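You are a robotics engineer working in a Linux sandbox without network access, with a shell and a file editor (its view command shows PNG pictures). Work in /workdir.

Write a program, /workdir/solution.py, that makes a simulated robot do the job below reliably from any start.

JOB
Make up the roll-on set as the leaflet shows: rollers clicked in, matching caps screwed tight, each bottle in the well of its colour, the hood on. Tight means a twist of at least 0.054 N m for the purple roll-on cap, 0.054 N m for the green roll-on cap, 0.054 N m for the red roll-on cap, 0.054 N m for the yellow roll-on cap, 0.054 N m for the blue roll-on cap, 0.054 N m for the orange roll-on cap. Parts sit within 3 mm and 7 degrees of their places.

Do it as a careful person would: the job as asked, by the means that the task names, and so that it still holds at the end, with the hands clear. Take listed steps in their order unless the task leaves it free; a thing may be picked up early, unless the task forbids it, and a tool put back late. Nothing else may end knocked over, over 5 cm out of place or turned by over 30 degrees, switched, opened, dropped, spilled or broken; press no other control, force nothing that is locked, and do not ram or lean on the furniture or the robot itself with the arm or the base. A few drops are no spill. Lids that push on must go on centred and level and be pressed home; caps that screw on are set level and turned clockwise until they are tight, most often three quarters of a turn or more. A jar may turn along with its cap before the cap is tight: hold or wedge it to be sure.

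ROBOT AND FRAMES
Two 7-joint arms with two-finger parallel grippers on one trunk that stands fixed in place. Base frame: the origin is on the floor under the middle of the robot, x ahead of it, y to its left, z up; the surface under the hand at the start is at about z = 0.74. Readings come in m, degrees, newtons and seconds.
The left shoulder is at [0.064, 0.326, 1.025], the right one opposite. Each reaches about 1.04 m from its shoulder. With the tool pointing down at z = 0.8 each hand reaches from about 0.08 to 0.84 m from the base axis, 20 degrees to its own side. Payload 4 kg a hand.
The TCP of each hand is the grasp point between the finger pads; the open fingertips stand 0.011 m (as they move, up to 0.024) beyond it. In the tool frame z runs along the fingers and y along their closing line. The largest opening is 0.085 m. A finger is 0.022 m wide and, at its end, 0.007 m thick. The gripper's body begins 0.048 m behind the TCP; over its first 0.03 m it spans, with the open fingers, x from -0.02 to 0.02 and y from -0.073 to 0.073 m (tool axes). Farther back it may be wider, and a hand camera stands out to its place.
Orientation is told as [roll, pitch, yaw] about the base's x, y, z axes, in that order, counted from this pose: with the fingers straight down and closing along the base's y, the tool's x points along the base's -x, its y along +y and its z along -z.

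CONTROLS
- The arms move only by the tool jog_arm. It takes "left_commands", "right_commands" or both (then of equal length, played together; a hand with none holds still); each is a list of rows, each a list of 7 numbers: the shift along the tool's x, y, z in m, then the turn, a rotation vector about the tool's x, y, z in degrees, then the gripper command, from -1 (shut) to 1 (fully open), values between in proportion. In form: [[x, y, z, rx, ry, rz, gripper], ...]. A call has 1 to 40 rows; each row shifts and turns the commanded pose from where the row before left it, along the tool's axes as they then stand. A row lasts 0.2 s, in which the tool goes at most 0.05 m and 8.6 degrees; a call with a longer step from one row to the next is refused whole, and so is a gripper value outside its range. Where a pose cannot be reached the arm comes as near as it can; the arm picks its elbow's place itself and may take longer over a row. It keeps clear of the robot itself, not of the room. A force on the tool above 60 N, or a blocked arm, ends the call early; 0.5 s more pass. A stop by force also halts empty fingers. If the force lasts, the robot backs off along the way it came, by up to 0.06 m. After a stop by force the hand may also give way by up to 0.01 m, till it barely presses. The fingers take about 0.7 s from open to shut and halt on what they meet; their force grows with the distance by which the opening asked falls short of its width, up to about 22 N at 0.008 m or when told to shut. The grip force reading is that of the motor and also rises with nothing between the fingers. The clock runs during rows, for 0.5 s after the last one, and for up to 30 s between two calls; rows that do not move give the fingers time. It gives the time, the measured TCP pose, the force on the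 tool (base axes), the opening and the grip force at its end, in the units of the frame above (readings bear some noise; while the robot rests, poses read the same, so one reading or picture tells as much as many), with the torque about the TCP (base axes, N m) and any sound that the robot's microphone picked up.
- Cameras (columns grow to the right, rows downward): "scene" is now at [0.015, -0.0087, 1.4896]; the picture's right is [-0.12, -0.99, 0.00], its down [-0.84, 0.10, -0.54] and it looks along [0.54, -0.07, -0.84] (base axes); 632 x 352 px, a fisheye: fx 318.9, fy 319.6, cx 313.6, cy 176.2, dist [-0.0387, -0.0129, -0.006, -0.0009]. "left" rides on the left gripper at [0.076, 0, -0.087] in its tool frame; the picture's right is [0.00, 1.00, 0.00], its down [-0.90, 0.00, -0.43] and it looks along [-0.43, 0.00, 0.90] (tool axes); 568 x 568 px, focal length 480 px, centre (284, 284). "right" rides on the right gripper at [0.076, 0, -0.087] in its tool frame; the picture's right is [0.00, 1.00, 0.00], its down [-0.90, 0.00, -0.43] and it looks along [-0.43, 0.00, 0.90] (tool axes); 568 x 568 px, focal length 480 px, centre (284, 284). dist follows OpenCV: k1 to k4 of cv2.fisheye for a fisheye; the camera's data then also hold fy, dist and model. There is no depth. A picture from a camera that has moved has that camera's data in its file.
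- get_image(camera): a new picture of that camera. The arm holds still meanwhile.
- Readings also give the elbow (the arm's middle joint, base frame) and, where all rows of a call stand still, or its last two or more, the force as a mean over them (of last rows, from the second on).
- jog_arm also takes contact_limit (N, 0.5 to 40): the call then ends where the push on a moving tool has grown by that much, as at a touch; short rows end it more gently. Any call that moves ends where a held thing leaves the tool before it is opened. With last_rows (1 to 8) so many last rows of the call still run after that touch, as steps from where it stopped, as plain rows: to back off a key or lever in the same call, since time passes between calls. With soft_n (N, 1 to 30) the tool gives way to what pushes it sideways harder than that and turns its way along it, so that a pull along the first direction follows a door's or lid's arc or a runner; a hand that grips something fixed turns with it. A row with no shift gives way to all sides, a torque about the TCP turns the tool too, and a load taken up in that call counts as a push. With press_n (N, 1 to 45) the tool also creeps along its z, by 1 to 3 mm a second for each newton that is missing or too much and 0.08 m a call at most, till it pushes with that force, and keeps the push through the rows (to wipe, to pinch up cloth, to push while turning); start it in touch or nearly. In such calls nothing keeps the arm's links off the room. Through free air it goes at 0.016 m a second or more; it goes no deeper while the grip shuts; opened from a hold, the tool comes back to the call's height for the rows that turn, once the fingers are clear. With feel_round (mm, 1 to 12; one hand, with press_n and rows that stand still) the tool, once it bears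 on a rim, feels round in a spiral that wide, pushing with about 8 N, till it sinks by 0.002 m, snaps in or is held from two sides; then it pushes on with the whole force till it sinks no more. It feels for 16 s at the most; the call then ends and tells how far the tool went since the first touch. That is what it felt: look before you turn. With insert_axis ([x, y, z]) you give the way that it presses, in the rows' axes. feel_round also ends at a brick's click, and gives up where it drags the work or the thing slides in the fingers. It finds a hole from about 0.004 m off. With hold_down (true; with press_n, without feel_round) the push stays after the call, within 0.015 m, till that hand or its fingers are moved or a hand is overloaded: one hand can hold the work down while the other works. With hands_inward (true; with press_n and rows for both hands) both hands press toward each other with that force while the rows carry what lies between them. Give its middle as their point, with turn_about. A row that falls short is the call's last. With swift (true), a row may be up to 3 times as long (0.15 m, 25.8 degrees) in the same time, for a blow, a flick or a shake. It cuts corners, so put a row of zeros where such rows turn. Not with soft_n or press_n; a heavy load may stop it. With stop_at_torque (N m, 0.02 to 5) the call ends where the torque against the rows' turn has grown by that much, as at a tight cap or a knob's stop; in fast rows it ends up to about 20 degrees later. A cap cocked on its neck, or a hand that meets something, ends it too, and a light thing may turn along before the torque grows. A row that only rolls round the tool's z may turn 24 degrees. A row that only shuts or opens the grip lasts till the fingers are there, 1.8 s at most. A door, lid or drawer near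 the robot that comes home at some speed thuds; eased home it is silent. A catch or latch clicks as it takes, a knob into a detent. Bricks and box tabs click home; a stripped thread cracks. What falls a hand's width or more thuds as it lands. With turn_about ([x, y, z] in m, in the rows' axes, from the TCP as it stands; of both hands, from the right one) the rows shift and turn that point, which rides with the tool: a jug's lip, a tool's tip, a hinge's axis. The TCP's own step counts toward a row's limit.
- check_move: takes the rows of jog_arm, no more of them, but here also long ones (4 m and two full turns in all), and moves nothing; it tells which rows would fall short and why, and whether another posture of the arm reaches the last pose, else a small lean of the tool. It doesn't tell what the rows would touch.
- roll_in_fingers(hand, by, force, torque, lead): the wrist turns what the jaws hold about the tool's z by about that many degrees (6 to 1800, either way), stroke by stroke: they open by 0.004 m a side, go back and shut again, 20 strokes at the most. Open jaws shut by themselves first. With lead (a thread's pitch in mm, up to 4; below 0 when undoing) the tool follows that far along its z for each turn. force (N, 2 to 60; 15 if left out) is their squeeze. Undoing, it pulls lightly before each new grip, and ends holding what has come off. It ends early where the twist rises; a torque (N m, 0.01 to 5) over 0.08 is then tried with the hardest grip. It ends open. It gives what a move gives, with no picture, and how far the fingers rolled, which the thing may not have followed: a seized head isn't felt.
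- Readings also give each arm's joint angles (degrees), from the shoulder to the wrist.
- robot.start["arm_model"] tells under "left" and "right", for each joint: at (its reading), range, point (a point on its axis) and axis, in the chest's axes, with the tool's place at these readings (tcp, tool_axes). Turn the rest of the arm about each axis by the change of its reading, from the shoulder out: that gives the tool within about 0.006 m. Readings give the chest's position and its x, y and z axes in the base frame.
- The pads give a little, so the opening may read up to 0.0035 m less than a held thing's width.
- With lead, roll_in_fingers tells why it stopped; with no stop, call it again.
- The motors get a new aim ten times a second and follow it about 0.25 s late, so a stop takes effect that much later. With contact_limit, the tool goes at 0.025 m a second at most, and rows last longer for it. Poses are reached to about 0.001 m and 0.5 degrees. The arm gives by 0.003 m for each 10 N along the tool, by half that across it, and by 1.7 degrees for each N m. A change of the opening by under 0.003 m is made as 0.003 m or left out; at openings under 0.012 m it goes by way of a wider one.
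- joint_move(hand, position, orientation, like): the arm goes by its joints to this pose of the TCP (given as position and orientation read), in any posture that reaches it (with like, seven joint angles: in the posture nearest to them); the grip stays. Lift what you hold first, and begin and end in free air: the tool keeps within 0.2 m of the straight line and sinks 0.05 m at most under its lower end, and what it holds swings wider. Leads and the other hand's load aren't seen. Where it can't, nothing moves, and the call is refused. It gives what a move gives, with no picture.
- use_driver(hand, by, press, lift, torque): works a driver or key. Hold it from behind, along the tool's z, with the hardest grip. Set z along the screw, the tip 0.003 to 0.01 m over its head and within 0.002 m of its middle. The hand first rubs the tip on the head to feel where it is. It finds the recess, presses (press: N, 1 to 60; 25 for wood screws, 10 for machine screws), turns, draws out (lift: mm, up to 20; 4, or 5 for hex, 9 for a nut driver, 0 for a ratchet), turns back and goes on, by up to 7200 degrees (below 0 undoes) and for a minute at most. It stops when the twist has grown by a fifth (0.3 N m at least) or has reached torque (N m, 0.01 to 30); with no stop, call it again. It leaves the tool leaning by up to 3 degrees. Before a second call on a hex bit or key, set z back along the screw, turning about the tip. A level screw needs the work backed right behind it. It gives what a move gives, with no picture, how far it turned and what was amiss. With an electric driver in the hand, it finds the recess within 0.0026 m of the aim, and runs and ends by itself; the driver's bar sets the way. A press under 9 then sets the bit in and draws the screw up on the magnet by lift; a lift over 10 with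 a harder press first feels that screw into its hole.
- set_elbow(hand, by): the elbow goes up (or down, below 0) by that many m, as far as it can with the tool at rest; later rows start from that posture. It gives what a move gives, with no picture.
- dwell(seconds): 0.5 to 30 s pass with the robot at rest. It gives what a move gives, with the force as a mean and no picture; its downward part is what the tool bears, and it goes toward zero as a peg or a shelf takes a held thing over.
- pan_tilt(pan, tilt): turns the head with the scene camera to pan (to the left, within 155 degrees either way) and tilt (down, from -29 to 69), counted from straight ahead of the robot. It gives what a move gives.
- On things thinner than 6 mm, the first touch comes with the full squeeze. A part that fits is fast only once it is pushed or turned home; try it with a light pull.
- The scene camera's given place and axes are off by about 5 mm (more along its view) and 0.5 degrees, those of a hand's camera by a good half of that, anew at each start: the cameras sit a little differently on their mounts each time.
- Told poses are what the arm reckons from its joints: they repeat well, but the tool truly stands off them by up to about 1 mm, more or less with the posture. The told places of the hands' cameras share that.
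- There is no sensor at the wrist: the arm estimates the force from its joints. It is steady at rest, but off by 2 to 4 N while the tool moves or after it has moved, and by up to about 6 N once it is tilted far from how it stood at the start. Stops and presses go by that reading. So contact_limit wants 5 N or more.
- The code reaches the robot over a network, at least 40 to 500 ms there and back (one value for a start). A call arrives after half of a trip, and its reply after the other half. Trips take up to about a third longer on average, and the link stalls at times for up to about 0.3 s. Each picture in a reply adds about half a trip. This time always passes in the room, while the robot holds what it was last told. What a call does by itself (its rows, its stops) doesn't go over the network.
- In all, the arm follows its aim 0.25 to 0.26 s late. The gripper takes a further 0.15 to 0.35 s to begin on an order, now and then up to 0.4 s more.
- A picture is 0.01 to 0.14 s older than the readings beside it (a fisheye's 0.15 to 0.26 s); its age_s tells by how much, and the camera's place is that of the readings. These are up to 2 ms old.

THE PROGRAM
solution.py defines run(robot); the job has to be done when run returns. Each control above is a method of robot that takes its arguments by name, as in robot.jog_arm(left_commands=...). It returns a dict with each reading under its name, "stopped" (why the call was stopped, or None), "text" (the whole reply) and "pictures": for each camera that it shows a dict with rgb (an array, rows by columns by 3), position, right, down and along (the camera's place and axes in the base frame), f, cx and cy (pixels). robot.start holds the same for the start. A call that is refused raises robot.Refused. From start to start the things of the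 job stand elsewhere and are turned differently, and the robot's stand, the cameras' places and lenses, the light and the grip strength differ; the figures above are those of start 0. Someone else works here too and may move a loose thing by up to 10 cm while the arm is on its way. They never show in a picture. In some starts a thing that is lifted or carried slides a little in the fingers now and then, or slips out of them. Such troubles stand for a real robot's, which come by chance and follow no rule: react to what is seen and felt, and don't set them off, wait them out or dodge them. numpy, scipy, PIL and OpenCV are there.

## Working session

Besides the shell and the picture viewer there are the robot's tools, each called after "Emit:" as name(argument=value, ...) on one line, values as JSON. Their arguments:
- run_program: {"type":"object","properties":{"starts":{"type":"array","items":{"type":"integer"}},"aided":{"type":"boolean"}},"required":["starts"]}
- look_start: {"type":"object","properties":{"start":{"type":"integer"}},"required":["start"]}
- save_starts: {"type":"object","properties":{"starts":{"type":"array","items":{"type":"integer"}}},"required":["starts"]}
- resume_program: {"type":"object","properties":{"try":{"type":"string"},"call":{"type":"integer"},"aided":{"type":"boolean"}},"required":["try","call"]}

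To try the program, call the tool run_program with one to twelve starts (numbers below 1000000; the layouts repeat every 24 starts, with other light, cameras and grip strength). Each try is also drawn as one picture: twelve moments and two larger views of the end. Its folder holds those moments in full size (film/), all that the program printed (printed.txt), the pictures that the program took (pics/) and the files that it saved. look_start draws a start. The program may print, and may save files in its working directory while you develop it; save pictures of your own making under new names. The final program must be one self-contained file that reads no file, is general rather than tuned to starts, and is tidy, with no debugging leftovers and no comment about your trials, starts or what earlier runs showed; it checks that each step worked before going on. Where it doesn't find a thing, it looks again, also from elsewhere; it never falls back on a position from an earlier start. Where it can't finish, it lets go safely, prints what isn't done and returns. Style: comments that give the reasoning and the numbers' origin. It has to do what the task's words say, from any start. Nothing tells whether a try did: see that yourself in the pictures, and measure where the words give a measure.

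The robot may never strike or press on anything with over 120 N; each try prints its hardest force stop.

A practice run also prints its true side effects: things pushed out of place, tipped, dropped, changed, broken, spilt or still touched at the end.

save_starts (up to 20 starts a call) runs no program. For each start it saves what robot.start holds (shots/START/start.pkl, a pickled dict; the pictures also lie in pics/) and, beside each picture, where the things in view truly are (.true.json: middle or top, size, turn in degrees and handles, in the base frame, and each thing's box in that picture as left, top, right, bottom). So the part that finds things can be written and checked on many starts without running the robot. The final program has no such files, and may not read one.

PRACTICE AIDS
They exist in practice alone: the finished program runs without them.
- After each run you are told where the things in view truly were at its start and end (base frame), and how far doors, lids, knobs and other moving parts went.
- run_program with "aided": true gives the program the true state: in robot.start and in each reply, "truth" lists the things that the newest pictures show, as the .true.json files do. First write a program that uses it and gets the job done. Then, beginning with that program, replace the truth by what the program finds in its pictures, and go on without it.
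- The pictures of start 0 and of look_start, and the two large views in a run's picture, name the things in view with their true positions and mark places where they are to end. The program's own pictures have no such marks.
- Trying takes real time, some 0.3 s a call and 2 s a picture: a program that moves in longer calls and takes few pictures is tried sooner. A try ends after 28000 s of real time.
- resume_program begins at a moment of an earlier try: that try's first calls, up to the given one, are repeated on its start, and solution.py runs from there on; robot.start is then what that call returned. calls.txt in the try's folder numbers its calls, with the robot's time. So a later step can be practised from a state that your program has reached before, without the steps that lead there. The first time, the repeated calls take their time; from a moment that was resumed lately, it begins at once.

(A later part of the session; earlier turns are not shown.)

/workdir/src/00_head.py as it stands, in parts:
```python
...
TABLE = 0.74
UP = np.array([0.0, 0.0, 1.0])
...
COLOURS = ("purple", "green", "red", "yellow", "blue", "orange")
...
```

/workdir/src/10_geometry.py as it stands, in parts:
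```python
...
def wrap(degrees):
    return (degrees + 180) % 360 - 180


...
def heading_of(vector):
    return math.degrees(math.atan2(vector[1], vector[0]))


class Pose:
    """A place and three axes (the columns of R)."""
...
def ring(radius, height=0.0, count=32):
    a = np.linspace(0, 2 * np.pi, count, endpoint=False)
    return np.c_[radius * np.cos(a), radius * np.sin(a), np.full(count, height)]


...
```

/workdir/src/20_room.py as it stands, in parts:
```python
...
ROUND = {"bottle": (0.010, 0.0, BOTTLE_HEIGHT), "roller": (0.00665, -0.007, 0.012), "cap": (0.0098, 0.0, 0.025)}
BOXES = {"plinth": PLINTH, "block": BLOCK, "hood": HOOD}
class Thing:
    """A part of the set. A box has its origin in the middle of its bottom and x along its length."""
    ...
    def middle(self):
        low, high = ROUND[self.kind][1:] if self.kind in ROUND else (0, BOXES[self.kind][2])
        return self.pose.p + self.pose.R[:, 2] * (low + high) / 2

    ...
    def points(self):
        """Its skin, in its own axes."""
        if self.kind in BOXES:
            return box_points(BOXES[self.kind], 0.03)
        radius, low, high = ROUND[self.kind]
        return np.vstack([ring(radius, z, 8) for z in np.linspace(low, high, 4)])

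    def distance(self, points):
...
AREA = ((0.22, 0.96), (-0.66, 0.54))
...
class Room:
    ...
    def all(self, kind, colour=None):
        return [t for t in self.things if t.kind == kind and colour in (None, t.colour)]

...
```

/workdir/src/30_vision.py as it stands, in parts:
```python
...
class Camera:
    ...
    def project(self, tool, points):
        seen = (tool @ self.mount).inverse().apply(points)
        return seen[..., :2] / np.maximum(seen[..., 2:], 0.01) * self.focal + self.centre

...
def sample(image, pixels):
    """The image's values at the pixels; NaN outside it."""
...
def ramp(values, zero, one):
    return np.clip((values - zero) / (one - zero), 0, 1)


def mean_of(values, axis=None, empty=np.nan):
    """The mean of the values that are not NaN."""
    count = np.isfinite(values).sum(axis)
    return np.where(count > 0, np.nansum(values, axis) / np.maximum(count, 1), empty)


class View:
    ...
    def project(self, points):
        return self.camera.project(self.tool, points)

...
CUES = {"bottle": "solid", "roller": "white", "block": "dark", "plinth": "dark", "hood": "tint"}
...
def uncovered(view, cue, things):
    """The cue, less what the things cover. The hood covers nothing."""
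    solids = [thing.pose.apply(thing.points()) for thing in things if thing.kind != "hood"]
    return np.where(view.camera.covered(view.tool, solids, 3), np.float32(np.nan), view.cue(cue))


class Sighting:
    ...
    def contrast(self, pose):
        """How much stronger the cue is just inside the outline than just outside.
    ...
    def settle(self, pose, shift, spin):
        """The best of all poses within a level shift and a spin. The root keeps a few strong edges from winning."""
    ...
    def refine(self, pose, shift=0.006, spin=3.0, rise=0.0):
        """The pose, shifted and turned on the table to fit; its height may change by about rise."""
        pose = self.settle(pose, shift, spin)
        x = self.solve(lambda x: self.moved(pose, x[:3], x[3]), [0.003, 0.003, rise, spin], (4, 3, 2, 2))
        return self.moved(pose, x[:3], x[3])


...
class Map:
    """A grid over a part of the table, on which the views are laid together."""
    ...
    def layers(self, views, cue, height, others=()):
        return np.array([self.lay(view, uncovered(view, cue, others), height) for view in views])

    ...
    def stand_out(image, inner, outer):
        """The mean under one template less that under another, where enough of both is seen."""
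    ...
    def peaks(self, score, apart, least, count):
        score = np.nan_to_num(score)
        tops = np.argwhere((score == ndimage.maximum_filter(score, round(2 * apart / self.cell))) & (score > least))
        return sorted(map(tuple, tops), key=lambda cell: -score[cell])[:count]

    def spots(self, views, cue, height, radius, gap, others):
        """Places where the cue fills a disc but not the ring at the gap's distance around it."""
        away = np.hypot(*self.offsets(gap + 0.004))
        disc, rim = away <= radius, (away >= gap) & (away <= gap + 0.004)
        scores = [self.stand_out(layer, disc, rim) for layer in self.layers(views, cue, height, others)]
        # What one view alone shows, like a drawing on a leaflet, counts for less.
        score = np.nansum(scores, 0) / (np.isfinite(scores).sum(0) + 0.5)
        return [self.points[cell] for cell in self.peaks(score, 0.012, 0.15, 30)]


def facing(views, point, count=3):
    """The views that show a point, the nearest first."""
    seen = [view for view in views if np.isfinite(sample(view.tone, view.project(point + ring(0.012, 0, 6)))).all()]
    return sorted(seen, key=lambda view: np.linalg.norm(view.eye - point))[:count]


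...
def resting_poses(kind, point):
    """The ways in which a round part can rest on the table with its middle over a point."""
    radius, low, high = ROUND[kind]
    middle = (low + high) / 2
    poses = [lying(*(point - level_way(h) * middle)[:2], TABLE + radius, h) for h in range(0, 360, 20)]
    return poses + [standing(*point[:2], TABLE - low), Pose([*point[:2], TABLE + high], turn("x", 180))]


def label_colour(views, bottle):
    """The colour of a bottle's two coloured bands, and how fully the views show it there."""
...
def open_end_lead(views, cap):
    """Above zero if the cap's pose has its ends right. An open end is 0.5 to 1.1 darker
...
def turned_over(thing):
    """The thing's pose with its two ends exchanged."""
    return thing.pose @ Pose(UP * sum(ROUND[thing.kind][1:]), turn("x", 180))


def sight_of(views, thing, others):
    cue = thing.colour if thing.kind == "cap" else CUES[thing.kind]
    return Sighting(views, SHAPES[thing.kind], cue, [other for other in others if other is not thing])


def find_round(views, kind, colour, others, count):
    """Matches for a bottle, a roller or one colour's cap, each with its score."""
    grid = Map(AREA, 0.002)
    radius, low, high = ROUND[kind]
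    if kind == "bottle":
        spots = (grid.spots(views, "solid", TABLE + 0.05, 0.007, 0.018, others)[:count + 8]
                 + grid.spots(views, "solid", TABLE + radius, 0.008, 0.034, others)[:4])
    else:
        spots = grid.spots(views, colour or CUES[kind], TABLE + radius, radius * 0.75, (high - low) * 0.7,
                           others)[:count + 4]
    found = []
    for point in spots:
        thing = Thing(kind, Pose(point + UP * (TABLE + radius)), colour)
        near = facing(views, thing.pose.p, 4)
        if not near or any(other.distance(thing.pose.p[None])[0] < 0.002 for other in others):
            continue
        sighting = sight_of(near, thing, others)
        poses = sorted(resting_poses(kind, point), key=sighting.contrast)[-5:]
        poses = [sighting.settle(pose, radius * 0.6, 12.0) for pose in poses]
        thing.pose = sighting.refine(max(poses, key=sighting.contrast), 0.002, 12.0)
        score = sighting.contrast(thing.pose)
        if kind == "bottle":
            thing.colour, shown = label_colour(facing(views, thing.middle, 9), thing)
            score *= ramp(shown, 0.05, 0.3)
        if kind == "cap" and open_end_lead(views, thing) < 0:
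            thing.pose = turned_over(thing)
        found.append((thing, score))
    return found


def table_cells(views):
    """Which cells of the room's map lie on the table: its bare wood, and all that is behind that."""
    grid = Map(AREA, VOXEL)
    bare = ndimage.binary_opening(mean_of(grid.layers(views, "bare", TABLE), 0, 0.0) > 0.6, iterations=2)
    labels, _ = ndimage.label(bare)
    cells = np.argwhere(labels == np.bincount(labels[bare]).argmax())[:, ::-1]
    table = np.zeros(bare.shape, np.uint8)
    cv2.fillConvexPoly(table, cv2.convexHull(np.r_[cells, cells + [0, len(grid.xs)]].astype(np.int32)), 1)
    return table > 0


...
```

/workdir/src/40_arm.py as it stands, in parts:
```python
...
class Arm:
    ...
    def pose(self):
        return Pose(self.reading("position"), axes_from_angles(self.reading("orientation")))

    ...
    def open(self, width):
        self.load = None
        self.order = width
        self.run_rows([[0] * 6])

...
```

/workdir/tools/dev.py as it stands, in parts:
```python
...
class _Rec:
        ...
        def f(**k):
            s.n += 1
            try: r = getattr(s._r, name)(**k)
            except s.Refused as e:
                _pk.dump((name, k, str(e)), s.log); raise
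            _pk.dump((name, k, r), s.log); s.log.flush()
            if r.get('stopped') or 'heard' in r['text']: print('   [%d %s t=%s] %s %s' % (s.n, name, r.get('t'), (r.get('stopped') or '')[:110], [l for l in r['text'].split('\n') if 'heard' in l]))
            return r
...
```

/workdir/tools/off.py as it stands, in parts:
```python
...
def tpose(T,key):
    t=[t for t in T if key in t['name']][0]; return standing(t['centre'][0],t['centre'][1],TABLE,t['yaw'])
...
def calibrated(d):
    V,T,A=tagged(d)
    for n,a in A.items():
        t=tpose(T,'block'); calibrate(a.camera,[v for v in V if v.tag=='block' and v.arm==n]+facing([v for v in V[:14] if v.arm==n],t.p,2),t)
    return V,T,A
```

View /tmp/m.png

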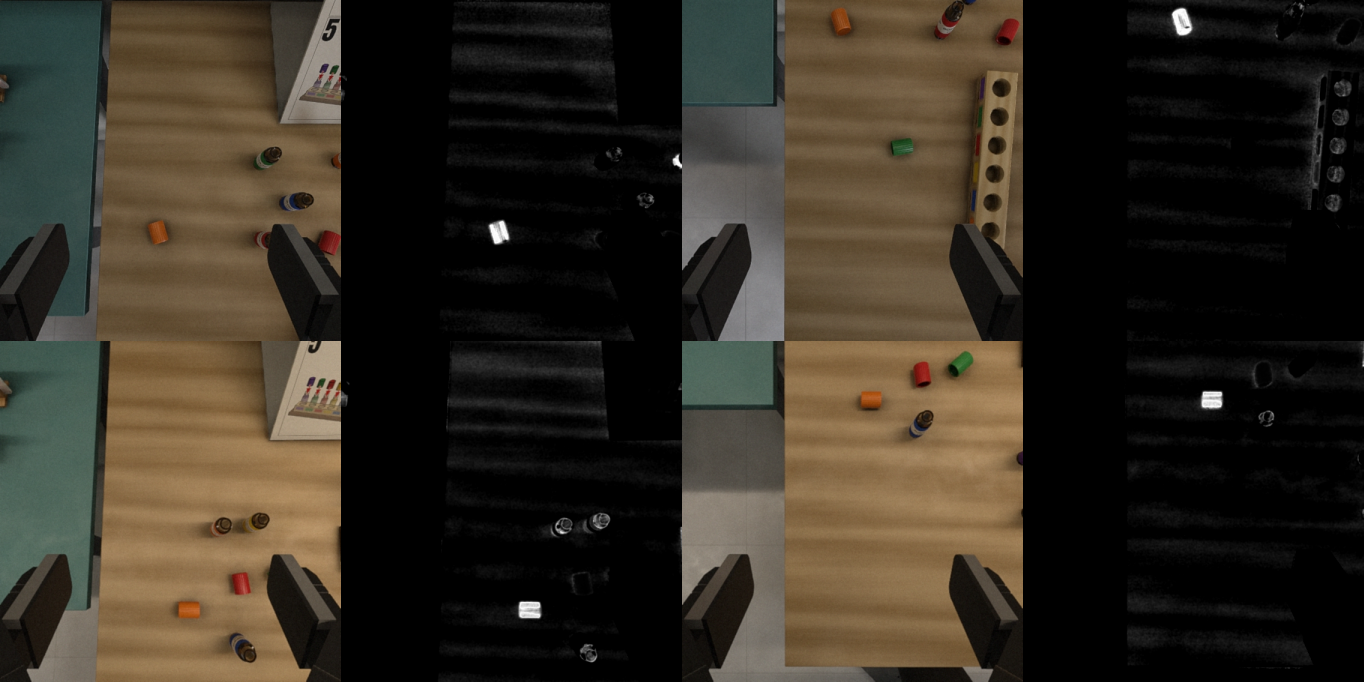

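```bash
cd /workdir && python3 - <<'E'
p='src/30_vision.py'; s=open(p).read()
a=s.index('def find_round'); b=s.index('def table_cells')
s=s[:a]+'''def rest_on_table(views, thing, others):
    """Tries every way in which a round part can rest about where it is; gives the best one's contrast."""
    sighting = sight_of(views, thing, others)
    for _ in range(2):
        poses = sorted(resting_poses(thing.kind, thing.middle), key=sighting.contrast)[-3:]
        thing.pose = max((sighting.settle(pose, 0.005, 12.0) for pose in poses), key=sighting.contrast)
        if sighting.contrast(thing.pose) < 0.12:
            return 0.0
    thing.pose = sighting.refine(thing.pose, 0.002, 12.0)
    if thing.kind == "cap" and open_end_lead(views, thing) < 0:
        thing.pose = turned_over(thing)
    return sighting.contrast(thing.pose)


def find_round(views, kind, colour, others, count):
    """Matches for a bottle, a roller or one colour's cap, each with its score."""
    grid = Map(AREA, 0.002)
    radius, low, high = ROUND[kind]
    small = [other for other in others if other.kind in ROUND]
    searches = [(radius, radius * 0.75, (high - low) * 0.6, count + 4)]
    if kind == "bottle":
        searches.append((0.05, 0.007, 0.018, count + 8))
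    found = []
    for height, disc, gap, most in searches:
        spots = grid.spots(views, colour if kind == "cap" else CUES[kind], TABLE + height, disc, gap, small)
        spots = [spot + UP * (TABLE + radius) for spot in spots]
        for spot in [spot for spot in spots if all(other.distance(spot[None])[0] > 0.002 for other in others)][:most]:
            thing = Thing(kind, Pose(spot), colour)
            near = facing(views, spot, 4)
            score = rest_on_table(near, thing, others)
            if score > 0:
                # Parts of the set lie free, unlike glints on the other kits and drawings on the leaflets.
                around = ring(0.022, TABLE) + [*thing.middle[:2], 0]
                bare = [sample(uncovered(view, "bare", others + [thing]), view.project(around)) for view in near]
                score *= 0.4 + 0.6 * mean_of(np.array(bare), empty=0.0)
                if kind == "bottle":
                    thing.colour, shown = label_colour(facing(views, thing.middle, 9), thing)
                    score *= ramp(shown, 0.05, 0.3)
                found.append((thing, score))
    return found


'''+s[b:]
open(p,'w').write(s)
E
cat > /tmp/t1.py <<'E'
exec(open('/workdir/tools/off.py').read())
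def near(T,key,th):
    c=[t for t in T if all(k in t['name'] for k in key.split())]; p=th.middle
    if not c: return '?'
    t=min(c,key=lambda t:np.linalg.norm(np.array(t['centre'][:2])-p[:2])); e=1000*np.linalg.norm(np.array(t['centre'][:2])-p[:2])
    return '%.1f'%e+('' if e>9 or th.kind!='cap' else 'h%.0f'%wrap(heading_of(th.pose.R[:,2])-t['yaw']))+('L' if th.lies else '') if e<9 else 'X(%.2f,%.2f)'%tuple(p[:2])
for d in sys.argv[1:]:
    t0=time.time(); V,T,A=calibrated(d); S=V[:14]; print(d); things=[Thing(k,tpose(T,k)) for k in BOXES]
    srt=lambda F:sorted(F,key=lambda f:-f[1])
    print('   caps',end=' ')
    for col in COLOURS:
        F=srt(find_round(S,'cap',col,things,1)); print(' '.join('%s/%.2f'%(near(T,col+' roll-on cap',t),c) for t,c in F[:2] if c>0.15),end=' | '); things.append(F[0][0])
    F=srt(find_round(S,'bottle',None,things,6))
    print('%.0fs'%(time.time()-t0),'\n   bottles',' '.join('%s%s/%.2f'%(t.colour[0],near(T,t.colour+' bottle',t),c) for t,c in F[:14]),'%.0fs'%(time.time()-t0))
    for col in COLOURS: things+=[t for t,c in F if t.colour==col][:1]
    F=srt(find_round(S,'roller',None,things,6))
    print('   rollers',' '.join('%s/%.2f'%(near(T,'insert',t),c) for t,c in F[:8]),'%.0fs'%(time.time()-t0))
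E
export OMP_NUM_THREADS=1 OPENBLAS_NUM_THREADS=1; python3 /tmp/t1.py 016_start{0,1,3} > /tmp/o1 & python3 /tmp/t1.py 016_start{6,7,9,11} > /tmp/o2; wait; cat /tmp/o1 /tmp/o2; python3 -m cProfile -s tottime /tmp/t1.py 016_start0 | grep -A14 tottime
```

```text
016_start0
   caps 0.1h1L/0.57 X(0.75,-0.56)/0.17 | 1.5h1L/0.63 | 1.2h179L/0.73 | 0.8h-0L/0.76 | 0.6h0L/0.67 | 1.6h-0L/0.81 | 35s 
   bottles b0.8/0.71 b0.9/0.70 g1.4/0.68 g1.4/0.68 b0.9/0.67 o1.3/0.64 o1.3/0.61 p0.9/0.61 p0.9/0.59 y1.6/0.51 oX(0.63,-0.55)/0.21 bX(0.65,-0.22)/0.16 oX(0.54,-0.57)/0.16 r1.9/0.00 35s
   rollers 0.5L/0.63 0.8L/0.62 1.6L/0.59 0.6L/0.59 0.7L/0.48 0.4L/0.46 X(0.73,-0.54)/0.26 X(0.67,0.46)/0.22 41s
016_start1
   caps 0.8h0L/0.51 X(0.81,-0.61)/0.18 | 0.5h1L/0.38 | 0.7h-0L/0.60 | 0.5h-0L/0.74 | 0.9h1L/0.67 | 0.4h-0L/0.51 X(0.59,-0.62)/0.16 | 35s 
   bottles g0.3/0.73 g0.4/0.72 o0.6/0.64 r0.2/0.58 r0.2/0.58 p0.1/0.57 b0.7/0.54 b0.7/0.53 y0.4/0.48 pX(0.67,-0.45)/0.00 35s
   rollers 0.8L/0.70 1.3L/0.69 1.0L/0.67 0.6L/0.64 1.1L/0.62 1.7L/0.54 X(0.69,-0.65)/0.25 41s
016_start3
   caps 0.7h0L/0.59 X(0.78,-0.65)/0.16 | 0.4h0L/0.59 | 0.3h0L/0.71 | 0.2h-0L/0.84 | 0.1h-0L/0.79 | 0.6h-1L/0.77 | 34s 
   bottles b0.4/0.81 b0.4/0.80 y0.8/0.63 o0.5/0.61 r0.6/0.52 g0.6/0.34 g0.6/0.33 bX(0.65,-0.34)/0.21 bX(0.65,-0.29)/0.20 p0.1/0.18 pX(0.61,-0.58)/0.07 oX(0.52,-0.14)/0.00 pX(0.54,-0.66)/0.00 34s
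   rollers 0.7L/0.70 0.2L/0.67 0.6L/0.64 0.8L/0.64 0.6L/0.62 0.4L/0.55 X(0.73,-0.66)/0.26 X(0.80,-0.29)/0.26 39s
016_start6
   caps 0.4h1L/0.61 X(0.85,-0.66)/0.16 | 0.4h-0L/0.60 | 0.8h-0L/0.70 | 0.5h0L/0.79 X(0.64,0.27)/0.17 | 0.9h1L/0.75 | 0.5h-1L/0.73 | 36s 
   bottles g0.3/0.77 g0.3/0.77 b0.3/0.75 b0.3/0.75 r0.7/0.68 r0.7/0.67 p1.1/0.65 p1.1/0.63 y0.2/0.51 o0.9/0.49 oX(0.63,-0.65)/0.14 yX(0.72,-0.49)/0.13 36s
   rollers 0.3L/0.73 0.1L/0.70 0.4L/0.70 0.7L/0.67 0.8/0.67 0.7/0.65 X(0.90,0.13)/0.26 X(0.83,-0.38)/0.26 43s
016_start7
   caps 0.6h1L/0.57 | 1.5h-1L/0.51 | 1.5h-1L/0.57 | 1.0h1L/0.83 | 0.9h-0L/0.72 X(0.63,0.21)/0.18 | 0.6h-0L/0.64 X(0.64,-0.59)/0.15 | 39s 
   bottles b1.4/0.64 r1.5/0.57 p1.0/0.56 p1.0/0.55 y0.9/0.47 o2.7/0.46 yX(0.55,-0.57)/0.22 yX(0.55,-0.57)/0.22 oX(0.64,-0.55)/0.21 oX(0.64,-0.55)/0.21 g1.4/0.18 g1.4/0.17 bX(0.66,-0.23)/0.14 oX(0.55,-0.40)/0.03 39s
   rollers 1.4L/0.76 1.3L/0.73 1.7L/0.68 0.6L/0.65 2.4L/0.50 1.6/0.49 X(0.80,0.21)/0.24 X(0.73,-0.54)/0.24 44s
016_start9
   caps 0.9h-0L/0.61 | 1.4h-2L/0.58 | 0.5h1L/0.66 | 0.3h-1L/0.63 | 0.5h-179L/0.68 X(0.69,0.07)/0.15 | 1.3h2L/0.71 | 33s 
   bottles p1.0/0.84 p1.0/0.84 b1.4/0.81 b1.4/0.81 g0.9/0.74 g0.9/0.73 o1.2/0.68 r0.6/0.66 r0.6/0.66 y1.1/0.60 bX(0.65,-0.36)/0.14 bX(0.38,-0.14)/0.06 bX(0.54,-0.54)/0.02 33s
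   rollers 0.2L/0.81 0.4L/0.80 0.6L/0.79 0.3L/0.78 0.8L/0.78 0.2L/0.73 X(0.59,-0.65)/0.33 X(0.59,-0.63)/0.32 38s
016_start11
   caps 0.8h-179L/0.53 | 1.0h2L/0.42 | 1.3h0L/0.57 | 0.8h-1L/0.61 | 0.6h-0L/0.70 | 1.1h-0L/0.73 | 31s 
   bottles b0.9/0.74 b0.9/0.72 r0.5/0.63 r0.5/0.63 p0.3/0.60 y0.9/0.47 g0.5/0.37 g0.6/0.37 g0.5/0.36 o0.7/0.14 oX(0.71,0.13)/0.13 pX(0.66,-0.65)/0.00 31s
   rollers 0.5L/0.71 0.5L/0.68 0.9L/0.65 0.6L/0.64 0.8L/0.62 0.6L/0.56 X(0.83,0.07)/0.24 X(0.60,-0.54)/0.20 37s
   ncalls  tottime  percall  cumtime  percall filename:lineno(function)
      504   23.801    0.047   23.801    0.047 {filter2D}
     7170    1.640    0.000    5.640    0.001 30_vision.py:139(outline)
      144    1.616    0.011    2.730    0.019 30_vision.py:84(work_out)
   293800    1.225    0.000    1.225    0.000 {built-in method numpy.array}
    51375    1.067    0.000    1.473    0.000 _index_tricks_impl.py:344(__getitem__)
    78147    0.857    0.000    0.857    0.000 {method 'reduce' of 'numpy.ufunc' objects}
      318    0.851    0.003    2.979    0.009 30_vision.py:207(settle)
       32    0.729    0.023    0.729    0.023 {built-in method scipy.ndimage._nd_image.rank_filter}
    34764    0.695    0.000    0.982    0.000 numeric.py:1219(roll)
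    63004    0.474    0.000    0.474    0.000 10_geometry.py:35(apply)
    30237    0.466    0.000    1.093    0.000 30_vision.py:19(project)
    14877    0.424    0.000    0.424    0.000 {convexHull}
     9930    0.332    0.000    0.332    0.000 {remap}
     9936    0.313    0.000    6.878    0.001 30_vision.py:183(profiles)
```

```bash
cd /workdir && python3 - <<'E'
p='src/30_vision.py'; s=open(p).read()
a=s.index('        scores = [self.stand_out(layer, disc, rim)'); b=s.index('        return [self.points[cell] for cell in self.peaks(score, 0.012')
s=s[:a]+'''        score = self.stand_out(mean_of(self.layers(views, cue, height, others), 0), disc, rim)
'''+s[b:]
s=s.replace('''    sighting = sight_of(views, thing, others)
    for _ in range(2):
        poses = sorted(resting_poses(thing.kind, thing.middle), key=sighting.contrast)[-3:]
        thing.pose = max((sighting.settle(pose, 0.005, 12.0) for pose in poses), key=sighting.contrast)
''','''    sighting = sight_of(views, thing, others)
    for _ in range(2):
        poses = resting_poses(thing.kind, thing.middle)
        poses = sorted(poses[:-2], key=sighting.contrast)[-3:] + [max(poses[-2:], key=sighting.contrast)]
        poses = [sighting.settle(pose, 0.005, 12.0) for pose in poses]
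        # From above, a short part on its end looks much like one on its side, which is far more likely.
        odds = [1, 1, 1, 1 if thing.kind == "bottle" else 0.8]
        thing.pose = poses[np.argmax([sighting.contrast(pose) * odd for pose, odd in zip(poses, odds)])]
''')
s=s.replace("score *= ramp(shown, 0.05, 0.3)","thing.dbg=(round(float(score),2),round(float(shown),2)); score *= ramp(shown, 0.05, 0.3)")
open(p,'w').write(s)
E
sed -i "s|'%s%s/%.2f'%(t.colour\[0\],near(T,t.colour+' bottle',t),c) for t,c in F\[:14\]|'%s%s/%s'%(t.colour[0],near(T,t.colour+' bottle',t),t.dbg) for i,(t,c) in enumerate(F[:14]) if all(np.linalg.norm(t.middle-u.middle)>0.01 for u,_ in F[:i])|" /tmp/t1.py
export OMP_NUM_THREADS=1 OPENBLAS_NUM_THREADS=1; python3 /tmp/t1.py 016_start{0,1,3} > /tmp/o1 & python3 /tmp/t1.py 016_start{6,7,9,11} > /tmp/o2; wait; cat /tmp/o1 /tmp/o2 | grep -v caps
```

```text
016_start0
   bottles g1.4/(0.68, 0.43) b0.9/(0.67, 0.69) o1.3/(0.64, 0.82) p0.9/(0.61, 0.4) y1.6/(0.51, 0.72) oX(0.63,-0.55)/(0.21, 0.34) oX(0.62,-0.58)/(0.17, 0.3) oX(0.54,-0.57)/(0.22, 0.23) oX(0.64,-0.59)/(0.08, 0.31) 15s
   rollers 0.5L/0.63 0.8L/0.62 1.6L/0.59 0.6L/0.59 0.7L/0.48 0.4L/0.46 X(0.67,0.46)/0.22 X(0.52,-0.52)/0.21 17s
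016_start1
   bottles g0.4/(0.72, 0.3) o0.6/(0.63, 0.84) r0.2/(0.59, 0.56) p0.1/(0.67, 0.26) b0.7/(0.53, 0.79) y0.4/(0.48, 0.71) yX(0.59,-0.62)/(0.27, 0.29) pX(0.66,-0.53)/(0.1, 0.2) pX(0.67,-0.45)/(0.76, 0.0) 13s
   rollers 0.8L/0.70 1.3L/0.69 1.0L/0.67 0.6L/0.64 1.1L/0.62 1.7L/0.54 X(0.69,-0.65)/0.25 16s
016_start3
   bottles b0.4/(0.8, 0.74) o0.6/(0.65, 0.78) y0.8/(0.58, 0.87) r0.5/(0.53, 0.7) g0.6/(0.67, 0.18) bX(0.65,-0.29)/(0.21, 0.29) p0.1/(0.62, 0.12) oX(0.64,-0.65)/(0.18, 0.44) yX(0.62,-0.50)/(0.1, 0.29) 13s
   rollers 0.7L/0.70 0.2L/0.67 0.6L/0.64 0.8L/0.64 0.6L/0.62 0.4L/0.55 X(0.73,-0.63)/0.27 X(0.73,-0.66)/0.26 15s
016_start6
   bottles g0.3/(0.78, 0.59) b0.3/(0.75, 0.62) r0.7/(0.67, 0.68) p3.3/(0.53, 0.44) y0.2/(0.51, 0.8) o0.9/(0.49, 0.83) oX(0.75,-0.65)/(0.27, 0.39) oX(0.63,-0.65)/(0.2, 0.23) pX(0.71,-0.57)/(0.21, 0.08) 15s
   rollers 0.3L/0.73 0.1L/0.70 0.4L/0.70 0.7L/0.67 0.9L/0.66 0.4L/0.65 X(0.83,-0.66)/0.21 X(0.63,0.37)/0.20 18s
016_start7
   bottles b1.4/(0.66, 0.69) r1.4/(0.56, 0.56) p1.0/(0.56, 0.55) y0.9/(0.51, 0.39) o2.7/(0.46, 0.79) yX(0.55,-0.57)/(0.25, 0.27) oX(0.64,-0.55)/(0.21, 0.39) g1.4/(0.49, 0.14) oX(0.62,-0.40)/(0.15, 0.31) 15s
   rollers 1.4L/0.76 1.3L/0.73 1.7L/0.68 0.6L/0.65 2.4L/0.50 2.1L/0.44 X(0.73,-0.53)/0.34 X(0.95,-0.60)/0.13 17s
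016_start9
   bottles p1.0/(0.84, 0.73) g0.9/(0.72, 0.58) r0.6/(0.66, 0.82) b1.5/(0.61, 0.38) y1.1/(0.6, 0.69) o2.6/(0.5, 0.59) yX(0.62,-0.54)/(0.18, 0.3) 13s
   rollers 0.2L/0.81 0.4L/0.80 0.6L/0.79 0.3L/0.78 0.8L/0.78 0.2L/0.73 X(0.59,-0.65)/0.33 X(0.59,-0.63)/0.32 15s
016_start11
   bottles b0.9/(0.72, 0.64) r0.5/(0.63, 0.59) p0.3/(0.67, 0.27) y0.9/(0.47, 0.75) g0.5/(0.52, 0.23) o0.7/(0.54, 0.12) oX(0.71,0.13)/(0.2, 0.21) pX(0.65,-0.62)/(0.11, 0.06) oX(0.67,-0.54)/(0.44, 0.0) 13s
   rollers 0.5L/0.71 0.5L/0.68 0.9L/0.65 0.6L/0.64 0.8L/0.62 0.6L/0.56 X(0.68,-0.55)/0.20 15s
```

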